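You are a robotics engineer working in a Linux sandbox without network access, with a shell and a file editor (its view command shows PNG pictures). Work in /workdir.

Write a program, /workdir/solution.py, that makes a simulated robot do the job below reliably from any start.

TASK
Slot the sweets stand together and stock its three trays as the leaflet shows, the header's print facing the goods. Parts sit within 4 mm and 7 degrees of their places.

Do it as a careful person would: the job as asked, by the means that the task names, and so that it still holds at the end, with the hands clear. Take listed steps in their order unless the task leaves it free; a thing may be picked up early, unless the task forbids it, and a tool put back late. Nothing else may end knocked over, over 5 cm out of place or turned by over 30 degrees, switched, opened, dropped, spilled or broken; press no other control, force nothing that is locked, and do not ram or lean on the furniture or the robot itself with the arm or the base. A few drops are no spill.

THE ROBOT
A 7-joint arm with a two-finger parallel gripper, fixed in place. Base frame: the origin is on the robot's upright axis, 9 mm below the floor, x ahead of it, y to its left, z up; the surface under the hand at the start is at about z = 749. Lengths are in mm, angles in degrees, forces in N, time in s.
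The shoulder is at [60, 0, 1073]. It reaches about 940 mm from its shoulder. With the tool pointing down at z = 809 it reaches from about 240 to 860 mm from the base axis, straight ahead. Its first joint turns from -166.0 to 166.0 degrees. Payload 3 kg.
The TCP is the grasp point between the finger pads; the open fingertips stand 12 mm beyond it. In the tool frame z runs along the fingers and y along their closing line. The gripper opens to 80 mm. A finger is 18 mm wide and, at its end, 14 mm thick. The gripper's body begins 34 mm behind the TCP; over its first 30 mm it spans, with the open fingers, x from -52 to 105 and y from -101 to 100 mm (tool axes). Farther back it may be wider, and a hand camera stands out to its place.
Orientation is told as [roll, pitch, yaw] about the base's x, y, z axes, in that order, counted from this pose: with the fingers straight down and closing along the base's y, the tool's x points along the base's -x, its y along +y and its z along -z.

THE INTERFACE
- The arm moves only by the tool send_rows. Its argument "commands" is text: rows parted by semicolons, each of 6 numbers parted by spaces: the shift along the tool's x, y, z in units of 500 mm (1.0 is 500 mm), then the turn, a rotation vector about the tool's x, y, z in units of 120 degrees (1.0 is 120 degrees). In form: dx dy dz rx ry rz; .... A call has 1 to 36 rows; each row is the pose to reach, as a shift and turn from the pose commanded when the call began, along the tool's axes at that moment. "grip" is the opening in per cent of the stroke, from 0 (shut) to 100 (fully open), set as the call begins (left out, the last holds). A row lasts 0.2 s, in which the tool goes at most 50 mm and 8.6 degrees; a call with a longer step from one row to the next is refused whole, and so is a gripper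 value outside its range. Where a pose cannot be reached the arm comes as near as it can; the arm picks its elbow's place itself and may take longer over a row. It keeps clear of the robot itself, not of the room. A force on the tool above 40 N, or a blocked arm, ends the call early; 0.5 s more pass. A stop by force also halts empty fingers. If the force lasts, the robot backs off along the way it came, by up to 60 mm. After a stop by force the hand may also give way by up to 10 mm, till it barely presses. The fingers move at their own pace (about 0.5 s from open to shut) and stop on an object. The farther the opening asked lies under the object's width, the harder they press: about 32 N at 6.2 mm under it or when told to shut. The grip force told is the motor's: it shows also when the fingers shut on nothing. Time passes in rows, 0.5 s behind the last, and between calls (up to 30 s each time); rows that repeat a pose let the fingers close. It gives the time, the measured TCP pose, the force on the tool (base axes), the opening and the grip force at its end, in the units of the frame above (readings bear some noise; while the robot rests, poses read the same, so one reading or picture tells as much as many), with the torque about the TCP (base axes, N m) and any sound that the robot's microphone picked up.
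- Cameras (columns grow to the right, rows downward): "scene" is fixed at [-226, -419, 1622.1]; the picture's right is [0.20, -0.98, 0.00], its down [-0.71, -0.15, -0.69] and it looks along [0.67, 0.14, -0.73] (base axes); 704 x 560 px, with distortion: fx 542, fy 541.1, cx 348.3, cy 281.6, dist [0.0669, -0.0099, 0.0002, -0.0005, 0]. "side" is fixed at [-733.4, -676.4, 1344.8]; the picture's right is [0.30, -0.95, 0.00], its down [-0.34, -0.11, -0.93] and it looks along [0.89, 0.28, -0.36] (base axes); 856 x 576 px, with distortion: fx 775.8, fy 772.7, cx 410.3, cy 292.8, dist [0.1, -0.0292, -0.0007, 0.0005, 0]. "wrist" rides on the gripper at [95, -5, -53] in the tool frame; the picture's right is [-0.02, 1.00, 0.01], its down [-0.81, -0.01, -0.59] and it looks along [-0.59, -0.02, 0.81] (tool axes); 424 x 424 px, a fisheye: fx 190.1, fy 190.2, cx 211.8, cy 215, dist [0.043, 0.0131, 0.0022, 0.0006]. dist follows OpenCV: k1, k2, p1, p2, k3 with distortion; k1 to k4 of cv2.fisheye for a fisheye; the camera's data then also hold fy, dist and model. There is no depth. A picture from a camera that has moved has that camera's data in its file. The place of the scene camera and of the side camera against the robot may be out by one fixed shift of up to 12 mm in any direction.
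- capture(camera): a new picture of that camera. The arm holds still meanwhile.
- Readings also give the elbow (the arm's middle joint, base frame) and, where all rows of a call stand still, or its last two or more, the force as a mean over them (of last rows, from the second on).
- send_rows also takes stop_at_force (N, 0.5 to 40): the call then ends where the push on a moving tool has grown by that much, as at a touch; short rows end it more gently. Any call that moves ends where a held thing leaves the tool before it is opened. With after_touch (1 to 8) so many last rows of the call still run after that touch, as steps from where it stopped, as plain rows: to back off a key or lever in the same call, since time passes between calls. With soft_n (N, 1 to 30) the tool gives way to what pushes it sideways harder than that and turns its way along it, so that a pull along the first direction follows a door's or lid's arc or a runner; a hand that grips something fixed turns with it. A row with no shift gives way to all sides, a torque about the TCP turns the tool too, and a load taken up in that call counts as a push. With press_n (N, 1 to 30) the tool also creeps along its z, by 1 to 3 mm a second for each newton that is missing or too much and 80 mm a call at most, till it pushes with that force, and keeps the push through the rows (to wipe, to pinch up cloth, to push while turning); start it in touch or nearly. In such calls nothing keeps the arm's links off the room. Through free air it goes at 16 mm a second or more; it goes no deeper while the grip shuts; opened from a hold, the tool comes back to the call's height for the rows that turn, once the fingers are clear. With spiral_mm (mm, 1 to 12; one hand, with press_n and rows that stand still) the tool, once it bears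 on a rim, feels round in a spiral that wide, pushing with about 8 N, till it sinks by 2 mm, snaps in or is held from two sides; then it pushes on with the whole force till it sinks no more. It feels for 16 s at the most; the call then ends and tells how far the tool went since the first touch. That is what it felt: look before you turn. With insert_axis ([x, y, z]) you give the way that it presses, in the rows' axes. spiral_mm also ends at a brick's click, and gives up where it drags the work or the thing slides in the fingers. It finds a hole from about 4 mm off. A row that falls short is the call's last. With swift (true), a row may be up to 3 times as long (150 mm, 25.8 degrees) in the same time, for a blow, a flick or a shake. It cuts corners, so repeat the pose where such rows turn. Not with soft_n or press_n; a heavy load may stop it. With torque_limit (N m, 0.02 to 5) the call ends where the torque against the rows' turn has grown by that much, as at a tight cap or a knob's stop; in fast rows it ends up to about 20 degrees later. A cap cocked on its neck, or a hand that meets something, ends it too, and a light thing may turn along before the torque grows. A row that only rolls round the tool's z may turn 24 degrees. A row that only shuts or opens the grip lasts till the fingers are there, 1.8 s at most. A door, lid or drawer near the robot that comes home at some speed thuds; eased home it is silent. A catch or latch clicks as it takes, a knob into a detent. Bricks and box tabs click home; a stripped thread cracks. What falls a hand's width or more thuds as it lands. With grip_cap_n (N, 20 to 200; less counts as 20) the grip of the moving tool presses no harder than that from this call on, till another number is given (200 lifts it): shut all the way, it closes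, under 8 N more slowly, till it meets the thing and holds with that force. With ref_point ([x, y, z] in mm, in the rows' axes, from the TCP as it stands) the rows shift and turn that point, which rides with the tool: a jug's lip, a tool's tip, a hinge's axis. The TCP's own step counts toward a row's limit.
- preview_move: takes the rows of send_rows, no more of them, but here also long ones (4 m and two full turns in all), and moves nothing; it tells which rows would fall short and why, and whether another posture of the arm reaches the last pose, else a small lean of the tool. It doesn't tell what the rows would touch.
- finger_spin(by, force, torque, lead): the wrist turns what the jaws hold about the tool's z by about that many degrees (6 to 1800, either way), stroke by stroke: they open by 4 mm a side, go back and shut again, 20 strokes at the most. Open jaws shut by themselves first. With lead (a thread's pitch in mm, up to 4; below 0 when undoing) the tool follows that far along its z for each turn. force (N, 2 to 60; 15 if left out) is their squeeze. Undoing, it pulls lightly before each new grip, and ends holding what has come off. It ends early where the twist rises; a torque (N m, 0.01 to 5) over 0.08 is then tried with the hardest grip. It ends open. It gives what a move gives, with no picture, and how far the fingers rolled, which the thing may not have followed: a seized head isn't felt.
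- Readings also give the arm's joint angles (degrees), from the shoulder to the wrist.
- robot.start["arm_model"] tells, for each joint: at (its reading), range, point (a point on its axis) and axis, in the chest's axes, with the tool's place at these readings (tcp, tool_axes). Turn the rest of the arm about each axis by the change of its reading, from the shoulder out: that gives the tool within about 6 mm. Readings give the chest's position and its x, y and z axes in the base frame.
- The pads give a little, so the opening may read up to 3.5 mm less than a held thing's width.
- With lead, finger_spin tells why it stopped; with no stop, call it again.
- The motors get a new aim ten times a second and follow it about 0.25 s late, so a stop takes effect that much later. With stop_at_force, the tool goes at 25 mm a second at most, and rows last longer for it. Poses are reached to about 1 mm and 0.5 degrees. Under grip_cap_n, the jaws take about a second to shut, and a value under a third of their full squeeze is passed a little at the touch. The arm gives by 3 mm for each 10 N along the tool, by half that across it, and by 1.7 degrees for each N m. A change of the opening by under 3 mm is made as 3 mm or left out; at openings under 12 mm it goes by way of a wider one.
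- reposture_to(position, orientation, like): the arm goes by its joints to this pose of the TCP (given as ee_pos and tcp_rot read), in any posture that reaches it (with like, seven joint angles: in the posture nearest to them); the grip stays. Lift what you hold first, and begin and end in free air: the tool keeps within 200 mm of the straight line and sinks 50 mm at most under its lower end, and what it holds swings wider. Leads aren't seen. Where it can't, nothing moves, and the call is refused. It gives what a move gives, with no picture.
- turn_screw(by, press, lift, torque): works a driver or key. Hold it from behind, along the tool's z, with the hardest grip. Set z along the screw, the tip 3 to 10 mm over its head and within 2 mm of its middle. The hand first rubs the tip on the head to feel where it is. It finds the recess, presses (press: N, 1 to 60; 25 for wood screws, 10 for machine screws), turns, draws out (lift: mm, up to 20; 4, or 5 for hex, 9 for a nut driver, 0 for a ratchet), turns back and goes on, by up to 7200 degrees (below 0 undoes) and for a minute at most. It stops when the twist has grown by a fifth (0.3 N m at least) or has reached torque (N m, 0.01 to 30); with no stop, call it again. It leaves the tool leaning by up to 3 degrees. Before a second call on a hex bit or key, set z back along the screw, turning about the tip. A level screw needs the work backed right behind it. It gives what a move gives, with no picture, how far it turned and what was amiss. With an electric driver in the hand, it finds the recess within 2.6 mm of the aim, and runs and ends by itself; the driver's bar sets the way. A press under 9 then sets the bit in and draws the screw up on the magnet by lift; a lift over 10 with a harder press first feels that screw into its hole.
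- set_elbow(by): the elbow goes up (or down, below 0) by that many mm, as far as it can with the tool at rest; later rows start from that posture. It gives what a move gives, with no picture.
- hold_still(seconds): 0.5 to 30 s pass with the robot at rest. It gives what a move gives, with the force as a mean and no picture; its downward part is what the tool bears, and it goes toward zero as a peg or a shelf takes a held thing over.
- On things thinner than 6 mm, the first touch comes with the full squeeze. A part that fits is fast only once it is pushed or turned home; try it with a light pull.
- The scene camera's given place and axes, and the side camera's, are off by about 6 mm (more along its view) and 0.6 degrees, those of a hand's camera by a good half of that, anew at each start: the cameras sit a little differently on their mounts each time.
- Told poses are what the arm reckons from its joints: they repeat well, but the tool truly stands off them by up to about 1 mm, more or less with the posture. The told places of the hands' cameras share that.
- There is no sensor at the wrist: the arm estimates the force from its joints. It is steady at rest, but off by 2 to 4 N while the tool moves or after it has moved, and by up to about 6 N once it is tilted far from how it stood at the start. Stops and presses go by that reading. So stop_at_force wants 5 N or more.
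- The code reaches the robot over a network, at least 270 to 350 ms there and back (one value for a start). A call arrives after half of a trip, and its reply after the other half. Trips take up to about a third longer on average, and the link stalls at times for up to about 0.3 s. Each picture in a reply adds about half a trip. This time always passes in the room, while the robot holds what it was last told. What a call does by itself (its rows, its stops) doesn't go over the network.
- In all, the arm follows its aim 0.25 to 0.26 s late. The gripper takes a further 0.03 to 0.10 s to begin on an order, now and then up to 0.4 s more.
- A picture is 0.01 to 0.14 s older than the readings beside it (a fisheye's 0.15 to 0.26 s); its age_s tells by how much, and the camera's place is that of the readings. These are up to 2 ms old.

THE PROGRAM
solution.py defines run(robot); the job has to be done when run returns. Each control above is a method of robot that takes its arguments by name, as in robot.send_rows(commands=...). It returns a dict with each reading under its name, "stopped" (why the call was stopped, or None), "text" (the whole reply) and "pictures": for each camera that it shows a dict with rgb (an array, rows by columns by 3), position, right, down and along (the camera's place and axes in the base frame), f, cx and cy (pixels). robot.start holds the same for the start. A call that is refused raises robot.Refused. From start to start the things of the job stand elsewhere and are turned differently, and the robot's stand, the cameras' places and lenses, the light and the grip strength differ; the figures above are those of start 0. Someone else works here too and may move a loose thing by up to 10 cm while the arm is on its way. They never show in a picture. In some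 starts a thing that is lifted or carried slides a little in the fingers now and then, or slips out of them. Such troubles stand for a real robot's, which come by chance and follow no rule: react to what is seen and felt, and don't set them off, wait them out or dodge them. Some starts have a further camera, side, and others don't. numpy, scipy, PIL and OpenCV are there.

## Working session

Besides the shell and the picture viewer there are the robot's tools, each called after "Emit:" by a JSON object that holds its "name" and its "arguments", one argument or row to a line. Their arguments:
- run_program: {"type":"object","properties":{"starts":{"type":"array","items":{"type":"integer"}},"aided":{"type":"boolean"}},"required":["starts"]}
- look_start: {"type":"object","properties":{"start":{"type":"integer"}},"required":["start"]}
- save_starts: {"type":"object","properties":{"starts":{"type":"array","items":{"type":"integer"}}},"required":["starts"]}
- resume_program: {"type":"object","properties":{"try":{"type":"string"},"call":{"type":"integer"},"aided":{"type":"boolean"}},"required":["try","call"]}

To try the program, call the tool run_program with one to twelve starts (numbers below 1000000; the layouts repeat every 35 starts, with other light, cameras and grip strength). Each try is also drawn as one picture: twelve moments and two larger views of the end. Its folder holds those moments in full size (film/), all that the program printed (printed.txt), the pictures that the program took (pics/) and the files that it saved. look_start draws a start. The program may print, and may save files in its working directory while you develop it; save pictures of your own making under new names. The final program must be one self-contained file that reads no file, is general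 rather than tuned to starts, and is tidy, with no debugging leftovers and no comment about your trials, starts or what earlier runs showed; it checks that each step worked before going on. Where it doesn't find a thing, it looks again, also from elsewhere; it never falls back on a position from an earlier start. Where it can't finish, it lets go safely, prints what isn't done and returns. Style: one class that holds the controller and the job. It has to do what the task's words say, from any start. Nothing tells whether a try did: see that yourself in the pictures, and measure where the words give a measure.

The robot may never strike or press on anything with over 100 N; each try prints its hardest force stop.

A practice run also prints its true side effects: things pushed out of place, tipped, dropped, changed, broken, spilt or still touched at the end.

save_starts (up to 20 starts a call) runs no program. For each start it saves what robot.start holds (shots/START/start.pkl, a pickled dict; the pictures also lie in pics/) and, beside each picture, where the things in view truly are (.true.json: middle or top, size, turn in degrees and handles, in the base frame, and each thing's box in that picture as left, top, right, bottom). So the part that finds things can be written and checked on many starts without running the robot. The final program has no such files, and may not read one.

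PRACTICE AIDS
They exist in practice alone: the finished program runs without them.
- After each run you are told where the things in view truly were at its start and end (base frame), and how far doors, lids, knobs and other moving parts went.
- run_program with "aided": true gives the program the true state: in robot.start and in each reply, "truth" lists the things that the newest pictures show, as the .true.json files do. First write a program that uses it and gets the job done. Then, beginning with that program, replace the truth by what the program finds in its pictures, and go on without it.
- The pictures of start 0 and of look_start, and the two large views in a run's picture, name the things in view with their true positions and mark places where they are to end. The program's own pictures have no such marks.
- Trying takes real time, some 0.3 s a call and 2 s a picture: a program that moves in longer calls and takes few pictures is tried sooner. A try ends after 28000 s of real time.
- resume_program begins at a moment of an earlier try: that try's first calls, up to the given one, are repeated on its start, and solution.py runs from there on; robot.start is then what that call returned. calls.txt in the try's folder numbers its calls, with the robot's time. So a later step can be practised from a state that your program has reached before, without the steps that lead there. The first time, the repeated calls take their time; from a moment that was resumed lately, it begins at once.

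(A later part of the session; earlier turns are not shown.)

```bash
cd /workdir && cat src/c_see.py src/d_move.py
```

```text
class Setback(Exception):
    """A step that did not work out."""


class SweetsStand:
    """The controller and the job."""

    def __init__(self, robot):
        self.robot = robot
        self.reading = robot.start
        self.tool = told_pose(robot.start)
        self.mount = inv(self.tool) @ camera_pose(robot.start["pictures"]["wrist"])
        self.shoulder = np.add(robot.start["chest position"], robot.start["arm_model"]["point"][1])
        self.table = 742.0
        self.scale = 0.96
        self.mount_error = {name: np.eye(4) for name in robot.start["pictures"]}
        scene = robot.start["pictures"]["scene"]
        eye, along = np.array(scene["position"]), np.array(scene["along"])
        self.middle = eye + along * (self.table - eye[2]) / along[2]
        self.parts = []
        self.base = self.rack = self.leaflet = self.stock = self.area = self.rack_place = None
        self.steps, self.moved_aside, self.thwarted = [], [], []
        self.held = self.grip = self.task = None

    # ---------------------------------------------------------------------------------- seeing

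    def note_tool(self, pose):
        if self.held:
            self.held.pose = pose @ inv(self.tool) @ self.held.pose
        self.tool = pose

    def sized(self, pose):
        """The map from the drawing's sizes in a part's frame to the base frame."""
        return pose @ np.diag([self.scale] * 3 + [1])

    def offset(self, x=0.0, y=0.0, z=0.0):
        """A shift by lengths of the drawing."""
        return shift(*self.scale * np.array([x, y, z]))

    def scaled(self, pose):
        """A pose whose shift is given in lengths of the drawing."""
        return shift(*(self.scale - 1) * pose[:3, 3]) @ pose

    def look(self, camera="wrist"):
        """A new picture, with its camera's pose and the pixels that show the room."""
        lens = self.robot.capture(camera=camera)["pictures"][camera]
        rgb = np.asarray(lens["rgb"], np.float32)
        told = camera_pose(lens)
        if camera == "wrist":
            self.note_tool(told @ inv(self.mount))
        rows, columns = np.indices(rgb.shape[:2])
        ring = np.hypot(columns - lens["cx"], rows - lens["cy"]).astype(int)
        light = np.bincount(ring.ravel(), rgb.mean(2).ravel()) / np.bincount(ring.ravel()).clip(1)
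        clear = np.pad((ring < np.flatnonzero(light > 15).max() - 4)[3:-3, 3:-3], 3)
        return Record(camera=camera, lens=lens, told=told, rgb=cv2.GaussianBlur(rgb, (0, 0), 0.6),
                      clear=clear.astype(np.uint8), tool=self.tool, opening=self.reading["width"])

    def eye(self, view):
        return view.told @ self.mount_error[view.camera]

    def pixels(self, view, points):
        return project(view.lens, carried(inv(self.eye(view)), points))

    def in_sight(self, view, points, parts):
        """Which of the points the picture shows, past the hand and the given parts."""
        eye = self.eye(view)[:3, 3]
        pixels = self.pixels(view, points).round().astype(int)
        columns, rows = pixels.clip(0, np.array(view.clear.shape[::-1]) - 1).T
        seen = view.clear[rows, columns] > 0
        bodies = [(view.tool, hand_boxes(view.opening)[:10] + [[-2], [2]])]
        for pose, boxes in bodies + [(self.sized(part.pose), part.shape.boxes) for part in parts]:
            back = inv(pose)
            local, origin = carried(back, points[seen]), carried(back, eye)
            hidden = blocked([(boxes[:, 0].min(0), boxes[:, 1].max(0))], local, origin)
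            hidden[hidden] = blocked(boxes, local[hidden], origin)
            seen[seen] = ~hidden
        return seen

    def edges(self, view, part, others):
        """The points on a part's edges that a picture shows, and the edges' directions."""
        points, ways, size = part.shape.points, part.shape.ways, part.shape.size
        pose = self.sized(part.pose)
        if part.shape.round:
            eye = carried(inv(pose), self.eye(view)[:3, 3])
            spread = np.degrees(np.arccos(min(1, size[0] / 2 / norm(eye[:2]))))
            line = np.linspace([size[0] / 2, 0, 2], [size[0] / 2, 0, size[2] - 2], 36)
            sides = [carried(turn(Z * (heading(eye) + a)), line) for a in (spread, -spread)]
            points, ways = np.vstack([points] + sides), np.vstack([ways, np.tile(Z, (72, 1))])
        points = carried(pose, points)
        seen = self.in_sight(view, points, others)
        return points[seen], ways[seen] @ part.pose[:3, :3].T

    def match(self, view, points, ways, reach):
        """For points on edges: how far off the picture's nearest edge is, in pixels, how much
        that counts, and how the pixel moves across the edge when the point moves."""
        pixels = self.pixels(view, points)
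        slopes = np.stack([self.pixels(view, points + 0.01 * e) - pixels for e in np.eye(3)], -1) * 100
        along = np.einsum("nij,nj->ni", slopes, ways)
        length = norm(along, axis=1) + 1e-9
        along /= length[:, None]
        across = along[:, ::-1] * [1, -1]
        steps = np.arange(-reach - 1, reach + 1.1, 0.5)
        line = pixels[:, None] + steps[:, None] * across[:, None]
        profile = sum(sample(view.rgb, line + k * along[:, None], cv2.INTER_CUBIC) for k in (-1, 0, 1)) / 3
        contrast = norm(profile[:, 2:] - profile[:, :-2], axis=2)
        contrast *= np.sqrt(100 / (profile.mean((1, 2)) + 15))[:, None]
        before, at, after, steps = contrast[:, :-2], contrast[:, 1:-1], contrast[:, 2:], steps[2:-2]
        merit = (at >= before) * (at > after) * np.sqrt((at - 2).clip(0)) * np.exp(-(steps / reach) ** 2)
        best = np.arange(len(points)), merit.argmax(1)
        before, at, after = before[best], at[best], after[best]
        miss = steps[best[1]] + (0.25 * (after - before) / (2 * at - before - after).clip(1e-6)).clip(-1, 1)
        share = length.clip(0, 1)
        a, b = cKDTree(pixels).query_pairs(3, output_type="ndarray").T
        gap = abs(((pixels[a] - pixels[b]) * across[a]).sum(1))
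        crowded = (gap > 0.4) & (gap < 2.5) & (abs((across[a] * across[b]).sum(1)) > 0.7)
        share[np.r_[a[crowded], b[crowded]]] *= 0.15
        return Record(miss=miss, share=share, sure=((at - 3) / 5).clip(0, 1) * (merit[best] > 0),
                      slope=np.einsum("ni,nij->nj", across, slopes))

    def fit(self, groups, views, spread, reaches=(8, 5, 3, 2, 2), pivot=None, rig=(0,) * 8):
        """Moves each rigid group of parts till its edges lie on those of the pictures.

        spread tells how far a group may be off along and about the axes of the pivot, which is its
        first part unless given. rig tells the same of the camera's mount, then of the kit's size
        and of the table's height. Gives for each group the share of its edges that was found."""
        moved = [part for group in groups for part in group]
        scene = moved + [part for part in self.parts if part not in moved]
        spreads = np.r_[rig, np.tile(spread, len(groups))]
        gone = np.zeros(len(spreads))
        for reach in reaches:
            pivots = [levelled(group[0].pose) if pivot is None else pivot for group in groups]
            rows, matches, owners = [], [], []
            for view, (number, group) in itertools.product(views, enumerate(groups)):
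                points, ways = map(np.vstack, zip(*[self.edges(view, p, scene) for p in group]))
                if len(points) < 6:
                    continue
                found = self.match(view, points, ways, reach)
                row = np.zeros((len(points), len(spreads)))
                for first, sign, frame in ((0, -1, self.eye(view)), (8 + 6 * number, 1, pivots[number])):
                    lever = np.radians(np.cross(points - frame[:3, 3], found.slope))
                    row[:, first:first + 6] = sign * np.hstack([found.slope @ frame[:3, :3], lever @ frame[:3, :3]])
                row[:, 6] = (found.slope * (points - pivots[number][:3, 3])).sum(1)
                row[:, 7] = found.slope[:, 2]
                rows.append(row * spreads)
                matches.append([found.miss, found.share, found.sure])
                owners.append(np.full(len(points), number))
            if not rows:
                return np.zeros(len(groups))
            rows, (miss, share, sure) = np.vstack(rows), np.hstack(matches)
            left = miss
            for width in (0.6, 0.4, 0.25, 0.2):
                weighted = rows.T * share * sure / (1 + (left / (width * reach)) ** 2)
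                step = np.linalg.solve(weighted @ rows + np.eye(len(gone)), weighted @ miss - gone)
                left = miss - rows @ step
            gone += step
            step *= spreads
            self.mount_error[views[0].camera] = self.mount_error[views[0].camera] @ motion(step[:6])
            self.scale *= 1 + step[6]
            self.table += step[7]
            for group, frame, six in zip(groups, pivots, step[8:].reshape(-1, 6)):
                change = shift(z=step[7]) @ about(frame, motion(six))
                for part in group:
                    part.pose = change @ shift(*step[6] * (part.pose - frame)[:3, 3]) @ part.pose
        owners = np.concatenate(owners)
        hits = np.bincount(owners, share * sure * (abs(left) < 1), len(groups))
        return hits / (np.bincount(owners, share, len(groups)) + 3)

    def plan_view(self, views, grid, height):
        """The pictures laid on a level plane: their tints, their weights and the edges' directions."""
        points = grid + Z * (self.table + height * self.scale)
        coarse = points[::3, ::3]
        screens = [part for part in self.parts if part.shape in (LEAFLET, HEADER)]
        tints, weights, edges = [], [], 0
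        for view in views:
            rgb = sample(view.rgb, self.pixels(view, points))
            seen = self.in_sight(view, coarse.reshape(-1, 3), screens).reshape(coarse.shape[:2])
            rays = self.eye(view)[:3, 3] - coarse
            weight = cv2.erode(seen.astype(np.uint8), None) * (
                view.lens["f"] ** 2 * rays[..., 2] / norm(rays, axis=2) ** 3).clip(0, 1) ** 1.5
            weight = cv2.resize(weight.astype(np.float32), rgb.shape[1::-1])
            slope = cv2.Sobel(rgb, -1, 1, 0) + 1j * cv2.Sobel(rgb, -1, 0, 1)
            edges = edges + weight * (slope ** 2).sum(2) / ((abs(slope) ** 2).sum(2) + 35 * (rgb.mean(2) + 15))
            tints.append(tint(rgb))
            weights.append(weight)
        total = sum(weights) + 1e-4
        return Record(tints=np.array(tints), weights=np.array(weights) / total, edges=edges / total)

    def search(self, views, centre, radius, wanted, cell=3.0, count=4):
        """The likeliest poses on the table for each wanted thing, the best first, with a score.

        A wanted thing has edge points with their directions, level patches of known colour and the
        headings to be tried."""
        line = np.arange(-radius, radius, cell)
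        grid = np.stack(np.meshgrid(centre[0] + line, centre[1] + line, [0]), -1)[:, :, 0]
        plans = {}

        def plan(height):
            if height not in plans:
                plans[height] = self.plan_view(views, grid, height)
            return plans[height]

        def gather(image, points, weights, yaw):
            cells = carried(turn(Z * yaw), points)[:, :2] * self.scale / cell
            half = int(abs(cells).max()) + 2
            kernel = np.zeros((2 * half + 1,) * 2, np.float32)
            for corner in itertools.product((0, 1), repeat=2):
                near = np.floor(cells).astype(int) + corner
                np.add.at(kernel, tuple(near.T[::-1] + half), weights * (1 - abs(cells - near)).prod(1))
            return cv2.filter2D(image, -1, kernel, borderType=cv2.BORDER_CONSTANT)

        results = []
        for thing in wanted:
            heights = thing.points[:, 2].round()
            alike = [(plan(h).weights * likeness(plan(h).tints, colour)).sum(0)
                     for points, colour in thing.patches for h in [points[0, 2].round()]]
            best, best_yaw = np.zeros((2,) + grid.shape[:2], np.float32)
            for yaw in thing.yaws:
                ways = ((thing.ways @ [1, 1j, 0]) * np.exp(1j * np.radians(yaw + 90))) ** 2 / len(heights)
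                score = sum(gather(half(plan(h).edges).astype(np.float32), thing.points[heights == h],
                                   half(ways[heights == h]), yaw)
                            for h in np.unique(heights) for half in (np.real, np.imag))
                for image, (points, _) in zip(alike, thing.patches):
                    score *= gather(image, points, 1 / len(points), yaw)
                best_yaw[score > best] = yaw
                best = np.maximum(best, score)
            for part in self.parts:
                best[norm(grid[..., :2] - part.pose[:2, 3], axis=2) < 20 * (part.name in GOODS)] = 0
            found = []
            for _ in range(count):
                row, column = np.unravel_index(best.argmax(), best.shape)
                pose = shift(*grid[row, column] + Z * self.table) @ turn(Z * best_yaw[row, column])
                found.append((float(best[row, column]), pose))
                cv2.circle(best, (int(column), int(row)), int(22 / cell), 0, -1)
            results.append(found)
        return results

    @staticmethod
    def outline(model, colour, level=0):
        """What to search for to find a thing by its top, when it stands so high over the table."""
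        top = (model.points[:, 2] > model.size[2] - 0.1) & (abs(model.ways[:, 2]) < 0.1)
        step = 180 if model.round else np.clip(600 / model.size[:2].max(), 2.5, 12)
        return Record(points=model.points[top] + level * Z, ways=model.ways[top],
                      patches=[(top_face(model) + level * Z, colour)], yaws=np.arange(0, 180, step))

    # ---------------------------------------------------------------------------------- moving

    def stance(self, pose):
        """A tool pose as the arm sees it: radius, bearing, height, two leans and the twist."""
        way = pose[:3, 3] - self.shoulder
        local = turn(-heading(way) * Z) @ pose @ FINGERS_DOWN
        lean = tilt(local[:3, 2])
        twist = wrapped(heading((turn(-lean) @ local)[:3, 0]) - MID_TWIST) + MID_TWIST
        return np.array([norm(way[:2]), heading(way), way[2], lean[0], lean[1], twist])

    def present_stance(self):
        """The tool's stance, with the twist counted the way round that the wrist has gone."""
        stance = self.stance(self.tool)
        stance[5] -= 360 * round((stance[5] + self.reading["joint angles"][6]) / 360)
        return stance

    def posed(self, stance):
        radius, bearing, height, sideways, inward, twist = stance
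        return (shift(*self.shoulder) @ turn(bearing * Z) @ shift(radius, 0, height)
                @ turn([sideways, inward, 0]) @ turn(twist * Z) @ FINGERS_DOWN)

    def arm(self, pose):
        """Where the top of the hand, the wrist and the elbow are at a tool pose."""
        top = carried(pose, -HAND_LENGTH * Z)
        across = np.cross(pose[:3, 2], np.cross(pose[:3, 2], top - self.shoulder))
        wrist = top + WRIST_OFFSET * across / norm(across)
        way = wrist - self.shoulder
        span = norm(way)
        bend = np.arccos(np.clip((UPPER_ARM ** 2 + span ** 2 - FOREARM ** 2) / (2 * UPPER_ARM * span), -1, 1))
        up = Z - way * way[2] / span ** 2
        return top, wrist, self.shoulder + UPPER_ARM * (np.cos(bend) * way / span + np.sin(bend) * up / norm(up))

    def strain(self, pose):
        """A cost that grows as a tool pose nears the arm's limits, and is endless beyond them."""
        _, wrist, elbow = self.arm(pose)
        _, bearing, _, sideways, inward, twist = self.stance(pose)
        span = norm(wrist - self.shoulder)
        ahead, _, up = carried(turn(-bearing * Z), wrist - elbow)
        bend = np.degrees(np.arctan2(ahead, -up)) - FOREARM_KINK + inward
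        swing = np.degrees(np.arctan2(abs(sideways), max(abs(bend), 12)))
        wound = swing + abs(twist - MID_TWIST)
        slack = min(SPAN[1] - span, span - SPAN[0], bend - LEAST_BEND - 0.6 * abs(sideways),
                    TWIST - max(0, span - 600) / 6 - wound)
        if slack <= 0:
            return np.inf
        return 25 / (slack + 5) + swing / 15 + abs(twist) / 200 + max(0, wound - EASY_TWIST) / 4

    def within_reach(self, stance):
        """The stance, moved in or out as far as it takes for the arm to span it."""
        stance = np.array(stance, float)
        for _ in range(3):
            span = norm(self.arm(self.posed(stance))[1] - self.shoulder)
            stance[0] += np.clip(span, *SPAN) - span
        return stance

    def relief(self, margin, without=None, floor=0):
        """A map of how high things stand over the table, each of them widened by a margin."""
        columns = []
        for part in self.parts:
            if part is not without:
                corners = carried(self.sized(part.pose), box_corners(part.shape.boxes))
                columns += [corners.reshape(-1, 3)] if part.shape.round else list(corners)
        heights = np.zeros((2 * ROOM, 2 * ROOM), np.float32)
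        for corners in sorted(columns, key=lambda corners: corners[:, 2].max()):
            outline = cv2.convexHull(((corners[:, :2] + ROOM) * 16).astype(np.int32))
            height = corners[:, 2].max() - self.table
            cv2.fillConvexPoly(heights, outline, height, shift=4)
            cv2.polylines(heights, [outline], True, height, 2 * margin - 1, shift=4)
        return Record(heights=heights, margin=margin, floor=floor)

    def overlap(self, relief, points):
        """How far the points have to rise to be clear of everything by the map's margin."""
        columns, rows = (points[:, :2] + ROOM + 0.5).astype(int).clip(0, 2 * ROOM - 1).T
        return (relief.heights[rows, columns].clip(relief.floor) - points[:, 2]).max() + self.table + relief.margin

    def bulk(self, pose, opening):
        """Points on the hand and the forearm at a tool pose."""
        top, wrist, elbow = self.arm(pose)
        forearm, left = np.linspace(wrist, elbow, 9)[:5], np.cross(Z, wrist - self.shoulder)
        links = np.vstack([top, forearm, forearm + FOREARM_BULGE * left / norm(left)])
        return np.vstack([carried(pose, hand_skin(round(opening))), (links[:, None] + LINK).reshape(-1, 3)])

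    def stepped(self, goal, point=(0, 0, 0), weights=np.eye(2), give=0.3):
        """The motors go by whole millimetres along the base's axes and by TURN_STEP about them.
        Gives the pose on that grid which takes a point of the tool nearest to where the goal has it."""
        angles = amount(goal @ inv(self.tool))[3:]
        options = []
        for turns in itertools.product((-1, 0, 1), repeat=3):
            turned = ((angles / TURN_STEP).round() + turns) * TURN_STEP
            pose = about(shift(*self.tool[:3, 3]), turn(turned)) @ self.tool
            way = carried(goal, point) - carried(pose, point)
            for steps in way.round() + list(itertools.product((-1, 0, 1), (-1, 0, 1), [0])):
                options.append((norm(np.r_[weights @ (steps - way)[:2], (turned - angles) / give]), shift(*steps) @ pose))
        return min(options, key=lambda option: option[0])[1]

    def send(self, poses, **options):
        """Takes the tool through the poses. Tells whether it got to the end."""
        for first in range(0, len(poses), 30):
            rows = [amount(inv(self.tool) @ pose) / ROW_UNITS for pose in poses[first:first + 30]]
            self.reading = self.robot.send_rows(
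                commands="; ".join(" ".join(f"{v:.6f}" for v in row) for row in rows), **options)
            self.note_tool(told_pose(self.reading))
            if self.held and (self.reading["width"] < 1.5 or "left the tool" in self.reading["text"]):
                part, self.held = self.held, None
                part.pose = self.task.start
                if part.name in LOOSE:
                    self.parts.remove(part)
                raise Setback(f"the {part.name} slipped out")
            if self.reading["stopped"] or "out of reach" in self.reading["text"]:
                return False
        return True

    def slide(self, *goals, step=20, **options):
        """Takes the tool to the goals in straight lines."""
        poses = [self.tool]
        for goal in goals:
            start = poses[-1]
            way = amount(inv(start) @ goal)
            count = int(max(norm(way[:3]) / step, norm(way[3:]) / min(step, 7.5))) + 1
            poses += [start @ motion(way * (k + 1) / count) for k in range(count)]
        return self.send(poses[1:] + poses[-1:], **options)

    def set_fingers(self, opening, **options):
        self.send([self.tool] * 5, grip=min(100.0, 100 * opening / STROKE), **options)

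    def route(self, goal):
        """Poses to a goal over everything in the way, straight up and down at the ends. Goods may
        have been moved, so the route is above their height everywhere."""
        relief = self.relief(TRAVEL_MARGIN, self.held, GOODS_HEIGHT)
        load = np.zeros((0, 3))
        if self.held:
            load = carried(inv(self.tool) @ self.sized(self.held.pose), skin(self.held.shape.boxes, 8))
        start, end = self.present_stance(), self.stance(goal)
        way = end - start
        length = norm([way[0], np.radians(way[1]) * max(start[0], end[0]), way[2]])
        path = np.linspace(start, end, int(max(length / 30, (abs(way[1] + way[5]) + norm(way[3:5])) / 6)) + 2)
        for stance in path:
            for _ in range(2):
                stance[:] = self.within_reach(stance)
                pose = self.posed(stance)
                points = np.vstack([self.bulk(pose, self.reading["width"]), carried(pose, load)])
                stance[2] += max(0, self.overlap(relief, points))
        path[:, 2] = arch(path[:, 2])
        rise, fall = [np.linspace(low, [*low[:2], high[2], *low[3:]], int(abs(high[2] - low[2]) / 40) + 2)
                      for low, high in ((start, path[0]), (end, path[-1]))]
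        return [self.posed(self.within_reach(stance)) for stance in [*rise[1:-1], *path, *fall[-2:0:-1]]] + [goal]

    def travel(self, goal):
        """Takes the tool to a goal. The elbow drifts aside as the arm works, so it is set right at times."""
        drift = norm(self.reading["elbow"] - self.arm(self.tool)[2])
        if not self.held and (drift > 130 or abs(self.reading["joint angles"][2]) > 60):
            self.unwind()
        for _ in range(3):
            if self.slide(*self.route(goal), step=45):
                return
            if self.reading["stopped"]:
                break
            self.unwind()
        raise Setback("the arm did not get where it should")

    def rest_pose(self):
        return self.posed([500, self.stance(self.tool)[1], self.table + 480 - self.shoulder[2], 0, 0, 0])

    def unwind(self):
        """Gives the arm its plain posture back, high above the table."""
        stance = self.present_stance()
        self.slide(*self.route(self.posed([500, stance[1], self.table + 480 - self.shoulder[2], 0, 0, stance[5] / 2])))
        if self.tool[2, 3] < self.table + 360:
            raise Setback("the arm is stuck")
        pose = self.rest_pose()
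        self.reading = self.robot.reposture_to(position=pose[:3, 3].tolist(), orientation=[0, 0, stance[1]],
                                               like=[stance[1], 0, 0, 105, 0, 75, 0])
        self.note_tool(told_pose(self.reading))

    def vantage(self, target, distance, twist=0.0, sideways=0.0, inward=0.0):
        """A free tool pose from which the hand's camera looks at a point."""
        pose = self.posed([0, heading(target - self.shoulder), 0, sideways, inward, twist])
        pose = shift(*target - carried(pose, CAMERA + distance * SIGHT)) @ pose
        relief = self.relief(2 * TRAVEL_MARGIN, self.held, GOODS_HEIGHT)
        for _ in range(2):
            pose = self.posed(self.within_reach(self.stance(pose)))
            pose = shift(z=max(0, self.overlap(relief, self.bulk(pose, STROKE)))) @ pose
        return pose

    def look_from(self, pose):
        self.travel(pose)
        return self.look()
```

```bash
cd /workdir && cat src/e_find.py
```

```text
    # --------------------------------------------------------------------------------- finding

    def sweep(self, radius=500, twist=0):
        """Pictures of the whole table, which lies round the middle of the scene camera's view."""
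        bearing = heading(self.middle - self.shoulder)
        side = 1 if self.stance(self.tool)[1] < bearing else -1
        height = self.table + 370 - self.shoulder[2]
        return [self.look_from(self.posed([radius, bearing + side * aside, height, 0, 0, twist]))
                for aside in (-55, -33, -11, 11, 33, 55)]

    def survey(self):
        """Finds every thing of the job, with more pictures from elsewhere for those that are missed."""
        self.set_fingers(STROKE)
        views = self.sweep()
        self.parts = []
        sweeps = [(620, 60), (420, -60)]
        for what, find in [("base", self.find_base), ("leaflet", self.find_leaflet),
                           ("base's front", self.measure_base), ("rack", self.find_rack),
                           ("trays and goods", self.find_loose), ("order of the goods", self.read_leaflet)]:
            while not find(views):
                if not sweeps:
                    raise Setback(f"cannot make out the {what}")
                views += self.sweep(*sweeps.pop(0))
        self.area = Delaunay([part.pose[:2, 3] for part in self.parts])
        self.list_steps()

    def find_base(self, views):
        found, = self.search(views, self.middle, 480, [self.outline(BASE, COLOURS["base"])], cell=6)
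        self.base = new_part("base", found[0][1])
        self.base.seat = np.eye(4)
        return self.fit([[self.base]], views, (20, 20, 0, 0, 0, 5), WIDE, rig=RIG)[0] > 0.5

    def find_leaflet(self, views):
        foot = np.linspace(-Y, Y, 200) * SHEET_WIDTH / 2
        ends = np.vstack([patch(10, side * (SHEET_WIDTH / 2 + 25), 12, 14, 0) for side in (1, -1)])
        wanted = Record(points=foot, ways=np.tile(Y, (200, 1)), yaws=np.arange(0, 360, 2.5), patches=[
            (patch(10, 0, 12, SHEET_WIDTH - 30, 0), COLOURS["paper"]),
            (patch(-14, 0, 12, SHEET_WIDTH, 0), COLOURS["table"]), (ends, COLOURS["table"])])
        scale = self.scale
        for _, pose in self.search(views, self.base.pose[:3, 3], 850, [wanted], cell=5, count=6)[0]:
            self.leaflet = new_part("leaflet", pose @ turn(-SHEET_SLOPE * Y))
            quality, = self.fit([[self.leaflet]], views, (15, 15, 15, 2, 4, 2), WIDE, rig=(0,) * 6 + (0.04, 0))
            self.leaflet.pose[:3, :3] *= self.scale / scale
            self.scale = scale
            if quality > 0.6:
                self.parts.append(self.leaflet)
                return True
        return False

    def measure_base(self, views):
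        """Looks at the base from all sides, which calibrates the camera and shows the front's red strip."""
        views += [self.look_from(self.vantage(self.base.pose[:3, 3], *how)) for how in [
            (300, 180), (300, 90), (340, 0, 25), (340, 0, 0, -25), (340, 0, -25), (300, -90)]]
        quality, = self.fit([[self.base]], views, (20, 20, 0, 0, 0, 5), WIDE, rig=RIG)
        strip = np.linspace([-100.5, -100, 9], [-100.5, 100, 9], 20)
        front, back = [self.shows(views, self.base, carried(turn(a * Z), strip), "print") for a in (0, 180)]
        if back > front:
            self.base.pose = self.base.pose @ turn(180 * Z)
        if quality > 0.6:
            self.parts.append(self.base)
        return quality > 0.6

    def colours(self, views, part, points):
        """The tints of those points of a part that the pictures show."""
        points = carried(self.sized(part.pose), points)
        return np.vstack([tint(sample(view.rgb, self.pixels(view, points[None]))[0])[
            self.in_sight(view, points, [part] + self.parts)] for view in views])

    def shows(self, views, part, points, colour):
        """How much the points of a part look like a colour, from 0 to 1."""
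        alike = likeness(self.colours(views, part, points), COLOURS[colour])
        return alike.sum() / (len(alike) + 1)

    def nearest(self, views, pose, count=6):
        """The pictures that show a place best."""
        place = pose[None, :3, 3]
        return sorted(views, key=lambda view: (not self.in_sight(view, place, [])[0],
                                               norm(self.eye(view)[:3, 3] - place)))[:count]

    def find_rack(self, views):
        """Finds the header by its top edge and tries the ways in which the boards can stand beside it."""
        wanted = self.outline(HEADER, COLOURS["wood"], RACK_FLOOR)
        wanted.patches = [(patch(0, 0, 2, 260, 85), COLOURS["wood"])]
        tries = []
        for _, pose in self.search(views, self.base.pose[:3, 3], 650, [wanted], count=6)[0]:
            near = self.nearest(views, pose)
            for side, way in itertools.product((0, 180), repeat=2):
                rack = pose @ turn(side * Z) @ self.offset(-RACK_PITCH)
                slots = [rack @ self.offset(x * RACK_PITCH, 0, RACK_FLOOR) for x in (1, 0, -1)]
                group = [new_part("rack", rack), new_part("header", slots[0])]
                group += [new_part("side board", slot @ turn((90 + way) * Z)) for slot in slots[1:]]
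                tries.append((self.fit([group], near, (10, 15, 0, 0, 0, 3), (8, 5, 3, 2))[0], group, near))
        _, group, near = max(tries, key=lambda one: one[0])
        qualities = self.fit([[part] for part in group], near, (3, 3, 0, 0, 0, 0.5), (4, 3, 2, 2))
        if qualities.min() < 0.3:
            return False
        self.parts += group
        self.rack, header, self.rack_place = *group[:2], group[0].pose
        if self.print_side(views, header) < 0:
            header.pose = header.pose @ turn(180 * Z)
        return True

    def print_side(self, views, header):
        """Above 0 if the print is on the header's front as it is posed, below 0 if on its back."""
        face = carried(shift(-2.3, 0, 60) @ turn(90 * Y), patch(0, 0, 50, 220, 0))
        front, back = [self.shows(views, header, points, "print") - self.shows(views, header, points, "wood")
                       for points in (face, face * [-1, 1, 1])]
        print("   print", round(front, 2), round(back, 2))
        return front - back

    def find_loose(self, views, centre=None, radius=700):
        """Finds the trays and goods that are not known: upright, then lying on the table, then lying
        on the stand. Tells whether all are known now."""
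        table, stand = (self.middle if centre is None else centre, radius), (self.base.pose[:3, 3], 180)
        missing, known = Counter(LOOSE) - Counter(part.name for part in self.parts), len(self.parts)
        for region, levels, least in [(table, [], 0.8), (table, [0], 0.62), (stand, [20, 50, 80, 110], 0.7)]:
            ways = [(name, np.eye(4), SHAPES[name], 0) for name in +missing]
            ways += [(name, pose, body, level) for name in +missing if name in GOODS
                     for pose, body in falls(SHAPES[name]) for level in levels]
            wanted = [self.outline(body, COLOURS[name], level - SHAPES[name].round * pose[2, 3])
                      for name, pose, body, level in ways]
            tries = []
            for (name, pose, _, level), found in zip(ways, self.search(views, *region, wanted)):
                for score, spot in found:
                    if score > 0.1:
                        part = new_part(name, spot @ self.scaled(shift(z=level) @ pose))
                        tries.append((score, self.settle(part, self.nearest(views, spot)), part))
            for score, quality, part in sorted(tries, key=lambda one: -one[0] * one[1] ** 2):
                if quality > least and missing[part.name] and not any(self.clash(part, other) for other in self.parts):
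                    missing[part.name] -= 1
                    self.parts.append(part)
        for part in self.parts[known:]:
            if not upright(part.pose):
                self.find_top(part)
        return not +missing

    def settle(self, part, views):
        """Fits a thing that the search has turned up. What has fallen over may lean on something."""
        quality, = self.fit([[part]], views, (8, 8, 0, 0, 0, 8), (3, 2, 2))
        if not upright(part.pose):
            flat = quality, part.pose
            leaning = self.fit([[part]], views, (8,) * 6)[0] - 0.1, part.pose
            quality, part.pose = max(flat, leaning, key=lambda one: one[0])
        return quality

    def find_top(self, part):
        """Looks at lying goods from both sides to tell by their print which end is their top."""
        depth, width, height = part.shape.size
        middle = carried(self.sized(part.pose), height / 2 * Z)
        views = [self.look_from(self.vantage(middle, 220, *how)) for how in [(0, 0, 20), (80, 20), (-80, -20)]]
        self.fit([[part]], views, (2,) * 6, NEAR)
        band = np.linspace([depth / 2 + 0.3, -width / 4, 0], [depth / 2 + 0.3, width / 4, 0], 9) * [1, not part.shape.round, 1]
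        band = np.vstack([carried(turn(a * Z), band) for a in HANDLING[part.shape].twins])
        marked, plain = [norm(self.colours(views, part, band + share * height * Z) - tint(COLOURS[part.name]), axis=1)
                         for share in (MARKS[part.name], 1 - MARKS[part.name])]
        print("   top", marked.mean().round(2), plain.mean().round(2), len(marked))
        if len(marked) and len(plain) and marked.mean() < plain.mean():
            part.pose = part.pose @ self.offset(z=height) @ turn(180 * X)

    def clash(self, part, other, depth=2):
        """Whether two parts would be in the same place."""
        points = carried(inv(self.sized(other.pose)) @ self.sized(part.pose),
                         np.vstack([skin(part.shape.boxes, 12), part.shape.boxes.mean(1)]))
        return depth_in(other.shape.boxes, points).max() > depth

    def read_leaflet(self, views):
        """Reads off the leaflet's view from above which goods go into which pocket."""
        panel = carried(self.sized(self.leaflet.pose), PANEL)
        view = self.look_from(self.vantage(panel, 230, inward=-15))
        self.fit([[self.leaflet]], [view], (6, 6, 6, 1, 2, 1), WIDE)

        def printed(points):
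            return sample(view.rgb, self.pixels(view, carried(self.sized(self.leaflet.pose), points)))

        paper = np.median(printed(PANEL + patch(0, 65, 60, 6, 0)[None])[0], axis=0)
        spot = patch(0, 0, 4, 8, 0)
        readings = []
        for slip in itertools.product(range(-9, 10), range(-9, 10), [0]):
            stock, worst = [], 0
            for tier in TIERS:
                spots = PANEL + slip + PANEL_SCALE * np.array([[[tier.x, y, 0]] for y in tier.pockets]) + spot
                seen = tint(printed(spots) * 255 / paper)
                unlike = norm(seen[:, None] - tint([[COLOURS[name]] for name in tier.stock]), axis=3).mean(2)
                pockets, goods = linear_sum_assignment(unlike)
                stock.append([tier.stock[k] for k in goods])
                worst += unlike[pockets, goods].mean() / len(TIERS)
            readings.append((worst, stock))
        worst, self.stock = min(readings)
        return worst < 0.3

    def stand(self):
        return [part for part in self.parts if part.seat is not None]

    def group_of(self, part):
        """The part with all that moves with it; what stands on the table comes first."""
        racked = [self.rack] + [p for p in self.parts if p.shape in (BOARD, HEADER) and p.seat is None
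                                and norm((p.pose - self.rack.pose)[:3, 3]) < 45]
        return next((group for group in (self.stand(), racked) if part in group), [part])

    def shown(self, group, views):
        """How many edge points of a group the best of the pictures should show."""
        return max(sum(len(self.edges(view, part, self.parts)[0]) for part in group) for view in views)

    def strays(self, views, place, radius):
        """Fits the things round a place anew, and gives the groups that the pictures show to have gone."""
        gone = []
        for part in self.parts:
            group = self.group_of(part)
            if part in (self.leaflet, self.held, *group[1:]) or norm(part.pose[:2, 3] - place[:2]) > radius:
                continue
            if self.shown(group, views) > 0.25 * sum(len(p.shape.points) for p in group):
                poses = [p.pose for p in group]
                if self.fit([group], self.nearest(views, part.pose), ON_TABLE, NEAR)[0] < 0.5:
                    gone.append(group)
                    for p, pose in zip(group, poses):
                        p.pose = pose
        return gone

    def follow(self, group, views):
        """Finds the stand or the rack again after it has been moved."""
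        back = inv(self.sized(group[0].pose))
        points = np.vstack([carried(back @ self.sized(p.pose), p.shape.points) for p in group])
        ways = np.vstack([p.shape.ways @ (inv(group[0].pose) @ p.pose)[:3, :3].T for p in group])
        level = (abs(ways[:, 2]) < 0.1) & (points[:, 2] > 10)
        points[:, 2] = (points[:, 2] / 3).round() * 3
        wanted = Record(points=points[level], ways=ways[level], patches=[],
                        yaws=heading(group[0].pose[:3, 0]) + np.arange(-60, 61, 2.5))
        seats = [inv(group[0].pose) @ part.pose for part in group]
        tries = []
        for _, pose in self.search(views, group[0].pose[:3, 3], 300, [wanted], count=6)[0]:
            copy = [new_part(part.name, pose @ seat) for part, seat in zip(group, seats)]
            known, self.parts = self.parts, [part for part in self.parts if part not in group]
            tries.append((self.fit([copy], views, ON_TABLE)[0], copy))
            self.parts = known
        quality, copy = max(tries, key=lambda one: one[0])
        if quality > 0.5:
            for part, found in zip(group, copy):
                part.pose = found.pose
            if group[0] is self.rack:
                self.rack_place = self.rack.pose
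        return quality > 0.5

    def take_stock(self, place):
        """Looks round a place, then farther afield, till every thing is known again."""
        place = np.array([*place[:2], self.table])
        views = [self.look_from(self.vantage(place, 320, twist)) for twist in (90, 0, -70)]
        for sweep in [None, (500, 0), (620, 60)]:
            views += self.sweep(*sweep) if sweep else []
            gone = self.strays(views, place, np.inf if sweep else 250)
            self.parts = [part for part in self.parts if [part] not in gone or part in (self.base, self.rack)]
            followed = [self.follow(group, self.nearest(views, group[0].pose))
                        for group in gone if group[0] in self.parts]
            for part in self.group_of(self.rack)[1:]:
                self.fit([[part]], self.nearest(views, part.pose), HANDLING[part.shape].rest)
            if self.find_loose(views, *(self.middle, 700) if sweep else (place, 300)) and all(followed):
                return
```

```bash
cd /workdir && sed -n 1,235p src/f_handle.py
```

```text
    # -------------------------------------------------------------------------------- planning

    def access(self, reliefs, pose, width, plays, drop=0.0):
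        """The cheapest way to have the hand round a part at a tool pose: its cost, the fingers'
        opening and how far above the pose the hand has to stay."""
        strain = max(self.strain(pose), self.strain(shift(z=HOVER + 20) @ pose))
        strain += sum(15 * (norm(amount(inv(other) @ pose)) < 20) for other in self.thwarted)
        ways = [(np.inf, 0, 0)]
        for play in plays if strain < np.inf else ():
            opening = np.clip(width + play, 12.5, STROKE)
            points = self.bulk(pose, opening)
            rise = max(0, self.overlap(reliefs[0], points))
            if rise <= drop:
                tight = sum(3 * (self.overlap(relief, points) - relief.margin > rise) for relief in reliefs[1:])
                ways.append((strain + tight + rise / 2 + 16 / play, opening, rise))
        return min(ways)

    def plan(self, part, goal, start=None):
        """The best way to hold a part both where it is and at a goal, or None."""
        how = HANDLING[part.shape]
        start = part.pose if start is None else start
        reliefs = [self.relief(margin, part) for margin in (1, 3, 7)]
        best = None
        for way in sorted(how.holds, key=lambda way: way.cost):
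            bound = (best.cost if best else np.inf) - way.cost
            pose, width = self.offset(*way.place) @ way.pose, way.width * self.scale
            if bound < 3:
                break
            (taking, opening, _), first = min(
                (self.access(reliefs, start @ turn(a * Z) @ pose, width, (18, 12, 6)), a) for a in how.twins)
            if taking >= bound:
                continue
            (putting, release, rise), last = min(
                (self.access(reliefs, goal @ turn(a * Z) @ pose, width, (10, 5), how.drop), a) for a in how.twins)
            if taking + putting < bound:
                best = Record(part=part, cost=way.cost + taking + putting, hold=turn(first * Z) @ pose, width=width,
                              twin=turn((last - first) * Z), opening=opening, release=release, rise=rise,
                              start=start, goal=goal, seat=None)
        return best

    # -------------------------------------------------------------------------------- handling

    def feel(self, goal):
        """Goes slowly to a pose unless the arm touches something; one stop by force may be noise."""
        arrived = self.slide(self.stepped(goal), step=5, stop_at_force=9)
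        if not arrived and "blocked" not in self.reading["text"]:
            arrived = self.slide(self.stepped(goal), step=5, stop_at_force=9)
        if not arrived:
            self.thwarted.append(goal)
        return arrived

    def pick(self, plan):
        part = plan.part
        self.set_fingers(plan.opening)
        grasp = part.pose @ plan.hold
        high = self.overlap(self.relief(TRAVEL_MARGIN, floor=GOODS_HEIGHT), self.bulk(grasp, plan.opening))
        for height in (high, HOVER) if high > HOVER + 25 else (max(high, HOVER),):
            above = self.posed(self.within_reach(self.stance(shift(z=height) @ part.pose @ plan.hold)))
            if height < high:
                self.slide(above)
            else:
                self.travel(above)
            view = self.look()
            if (self.strays([view], part.pose[:3, 3], 160)
                    or self.fit([[part]], [view], HANDLING[part.shape].rest, NEAR)[0] < 0.5
                    or norm((part.pose @ plan.hold - grasp)[:3, 3]) > 6):
                raise Setback(f"things have moved round the {part.name}")
        if not self.feel(part.pose @ plan.hold):
            raise Setback(f"something is in the way of the {part.name}")
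        self.set_fingers(0, grip_cap_n=HANDLING[part.shape].squeeze)
        print("   width", self.reading["width"], round(plan.width, 1), self.reading["finger_force"])
        if abs(self.reading["width"] - plan.width) > min(4, plan.width / 2):
            self.set_fingers(plan.opening)
            raise Setback(f"the fingers missed the {part.name}")
        slip = amount(inv(self.tool) @ part.pose @ plan.hold) * [1, 0, 1, 0, 1, 0]
        self.held, self.grip, self.task = part, motion(slip) @ inv(plan.hold), plan
        plan.start, part.pose, part.seat = part.pose, self.tool @ self.grip, None

    def sight_held(self, view):
        """Fits the held part: close to how it was gripped, unless it has plainly slid since."""
        part = self.held
        frame = shift(*self.tool[:3, 3]) @ turn((heading(self.tool[:3, 1]) - 90) * Z)
        gripped = part.pose = self.tool @ self.grip
        firm, = self.fit([[part]], [view], (0.3, 0.25, 0.05, 0.1, 0.2, 0.1), (3, 2, 2), frame)
        best, pose = firm + HANDLING[part.shape].doubt, part.pose
        for angle in (0, 2.5, -2.5, 5, -5, 8, -8):
            part.pose = about(frame, turn(angle * Y)) @ gripped
            quality, = self.fit([[part]], [view], (0, 0.25, 4, 0.1, 4, 0.1), WIDE, frame)
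            if quality > best:
                best, pose, self.grip = quality, part.pose, inv(self.tool) @ part.pose
        part.pose = pose

    def fit_stand(self, views):
        stand = self.stand()
        if self.shown(stand, views) > 60 and all(
                self.fit([stand], views, (3, 3, 0.3, 0, 0, 1), reaches)[0] < least
                for reaches, least in ((NEAR, 0.75), (WIDE, 0.5))):
            raise Setback("the stand has moved")

    def sight(self, support):
        """Sees in one picture where the held part is and where it is to go."""
        view = self.look()
        self.sight_held(view)
        self.fit_stand([view])
        if support.shape not in (BASE, BOARD):
            self.fit([[support]], [view], HANDLING[support.shape].play, (3, 2, 2))

    def release(self, opening):
        self.held = None
        self.set_fingers(opening)
        self.slide(shift(z=HOVER) @ self.tool, step=8)

    def support(self, model, place):
        """The part of the stand that bears a part at a place on the base."""
        return min((part for part in self.stand() if part.shape is BEARERS[model]),
                   key=lambda part: norm(part.seat[:3, 3] - place))

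    def entries(self, plan, seat):
        """The held part's gates, with the parts that they lead into, and its tipped pose on the
        base. The end of a tray or of the header that is away from the camera goes first."""
        how = HANDLING[plan.part.shape]
        flip = turn(180 * Z * (plan.hold[1, 0] > 0.5))
        entries = []
        for gate in how.gates:
            point = carried(flip, gate.point) * self.scale
            place = carried(self.offset(z=gate.rim) @ seat @ plan.twin, point)
            support = self.support(plan.part.shape, place)
            entries.append(Record(gate=gate, point=point, support=support, nudges=iter(NUDGES),
                                  rim=carried(inv(support.seat), place)))
        return entries, seat @ plan.twin @ about(flip, turn(how.tip))

    def gap(self, entry):
        """The way from a gate's point on the held part to its rim."""
        return carried(entry.support.pose, entry.rim) - carried(self.held.pose, entry.point)

    def passed(self, entry):
        return self.gap(entry)[2] > entry.gate.depth / 2

    def enter(self, entry, tipped):
        """One try to pass a gate. The arm gives where the part meets the rim; it is then lifted again."""
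        part, axes = self.held, self.base.pose[:2, :2]
        nudge = next(entry.nudges, None)
        if nudge is None:
            raise Setback(f"the {part.name} does not go in")
        point = carried(inv(self.tool) @ part.pose, entry.point)
        goal = self.tool if tipped is None else self.base.pose @ tipped @ inv(part.pose) @ self.tool
        target = carried(entry.support.pose, entry.rim) + [*axes @ (nudge * entry.gate.search), 2.5]
        above = self.stepped(shift(*target - carried(goal, point)) @ goal, point, (axes / entry.gate.slack).T,
                             0.01 if tipped is None else (0.5, 0.5, 0.3))
        stroke = entry.gate.depth + 2.5
        self.slide(above, above, shift(z=-stroke) @ above, step=2, stop_at_force=2 * entry.gate.depth)
        print("   gate", entry.gate.point[1:], nudge.round(1), self.passed(entry), (-self.gap(entry) @ self.base.pose[:3, :3]).round(1), "stop" if self.reading["stopped"] else self.reading["ft_force"][2])
        if not self.passed(entry):
            self.slide(shift(z=round(self.gap(entry)[2] + 4) if self.reading["stopped"] else stroke + 1) @ self.tool)

    def insert(self, plan):
        """Takes the held part to its seat, through one gate after the other, and lets go."""
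        part, seat = plan.part, plan.seat
        entries, tipped = self.entries(plan, seat)
        rim = entries[0].gate.rim * self.scale + 2.1 * norm(HANDLING[part.shape].tip)

        def over(height):
            return shift(z=height) @ self.base.pose @ tipped @ inv(part.pose) @ self.tool

        ahead = about(self.base.pose, shift(0 if part.name in GOODS else -8))
        points = carried(self.sized(ahead @ self.base.pose @ tipped), skin(part.shape.boxes, 4))
        high = max(rim + 8, self.overlap(self.relief(6, part), points)) + 12
        self.travel(ahead @ over(high))
        self.sight(entries[0].support)
        self.slide(self.stepped(over(high)))
        if not self.feel(over(rim + 4)):
            raise Setback(f"something is in the place of the {part.name}")
        while not all(map(self.passed, entries)):
            self.sight(entries[0].support)
            entry = next((entry for entry in entries if not self.passed(entry)), entries[-1])
            self.enter(entry, None if entry in entries[1:][-1:] else tipped)

        level = self.base.pose @ seat @ plan.twin
        level[:2, 3] = part.pose[:2, 3]
        for force in (10, 22):
            goal = shift(z=plan.rise - (1.5 if part.name in GOODS else 3)) @ level @ inv(part.pose) @ self.tool
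            if len(entries) == 1:
                goal = shift(z=round((goal - self.tool)[2, 3])) @ self.tool
            if (self.slide(self.stepped(goal, (inv(self.tool) @ part.pose)[:3, 3]), step=2, stop_at_force=force)
                    or (part.pose - level)[2, 3] < plan.rise + 1):
                break
        print("   off", amount(about(inv(self.base.pose @ seat), part.pose @ inv(self.base.pose @ seat @ plan.twin))).round(1), self.reading["ft_force"])
        if (part.pose - level)[2, 3] > plan.rise + 3:
            self.sight_held(self.look())
            ends = carried(self.sized(part.pose), part.shape.size * [[0.5, 0.5, 0], [-0.5, -0.5, 0]])
            print("   ends", (ends[:, 2] - level[2, 3]).round(1))
            if ends[:, 2].max() - level[2, 3] > 0.75 * entries[-1].gate.rim * self.scale:
                raise Setback(f"the {part.name} has caught on the rim")
        self.release(plan.release)
        part.pose, part.seat = level @ inv(plan.twin), seat
        if part.shape is BOARD:
            self.press_home(part)
        if part.name in GOODS and self.open_steps():
            self.check_seats([part], [self.look()])
            if part.seat is seat:
                return
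            part.pose, part.seat = self.base.pose @ seat, seat
        self.inspect()
        if part.seat is None:
            raise Setback(f"the {part.name} does not sit right")

    def press_home(self, board):
        """Presses with shut fingers on a board's front tab, which the tight slot holds back."""
        reliefs = [self.relief(margin) for margin in (1, 7, 14)]
        poses = [board.pose @ self.offset(*way.place) @ way.pose for way in PRESSES]
        costs = [way.cost + self.access(reliefs, pose, 0, [12])[0] for way, pose in zip(PRESSES, poses)]
        pose = poses[np.argmin(costs)]
        if min(costs) < np.inf:
            self.travel(shift(z=30) @ pose)
            self.set_fingers(0)
            self.slide(shift(z=-7) @ pose, step=3, stop_at_force=25)
            print("   press", round(min(costs), 1), self.stance(pose).round(), (self.tool - pose)[:3, 3].round(1), self.reading["ft_force"])
            self.slide(shift(z=30) @ pose, step=8)

    def check_seats(self, parts, views):
        """Fits parts of the stand in and over their seats; those that are not in them lose their seat."""
        self.fit_stand(views)
        bearers = [BEARERS[part.shape] for part in self.stand()[1:]]
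        for part in parts:
            how, seated = HANDLING[part.shape], part.pose
            rim = how.gates[-1].rim
            fits = [(self.fit([[part]], views, how.play, NEAR)[0] + 0.1, part.pose)]
            if part.shape in bearers:
                continue
            for lift, angles in [(rim / 2, how.askew), (rim / 2, -how.askew), (rim, 0 * X)]:
                part.pose = seated @ motion([0, 0, lift, *angles])
                fits.append((self.fit([[part]], views, (2,) * 6, NEAR)[0], part.pose))
            quality, part.pose = max(fits, key=lambda one: one[0])
            error = carried(inv(self.base.pose @ part.seat), part.pose[:3, 3])
```

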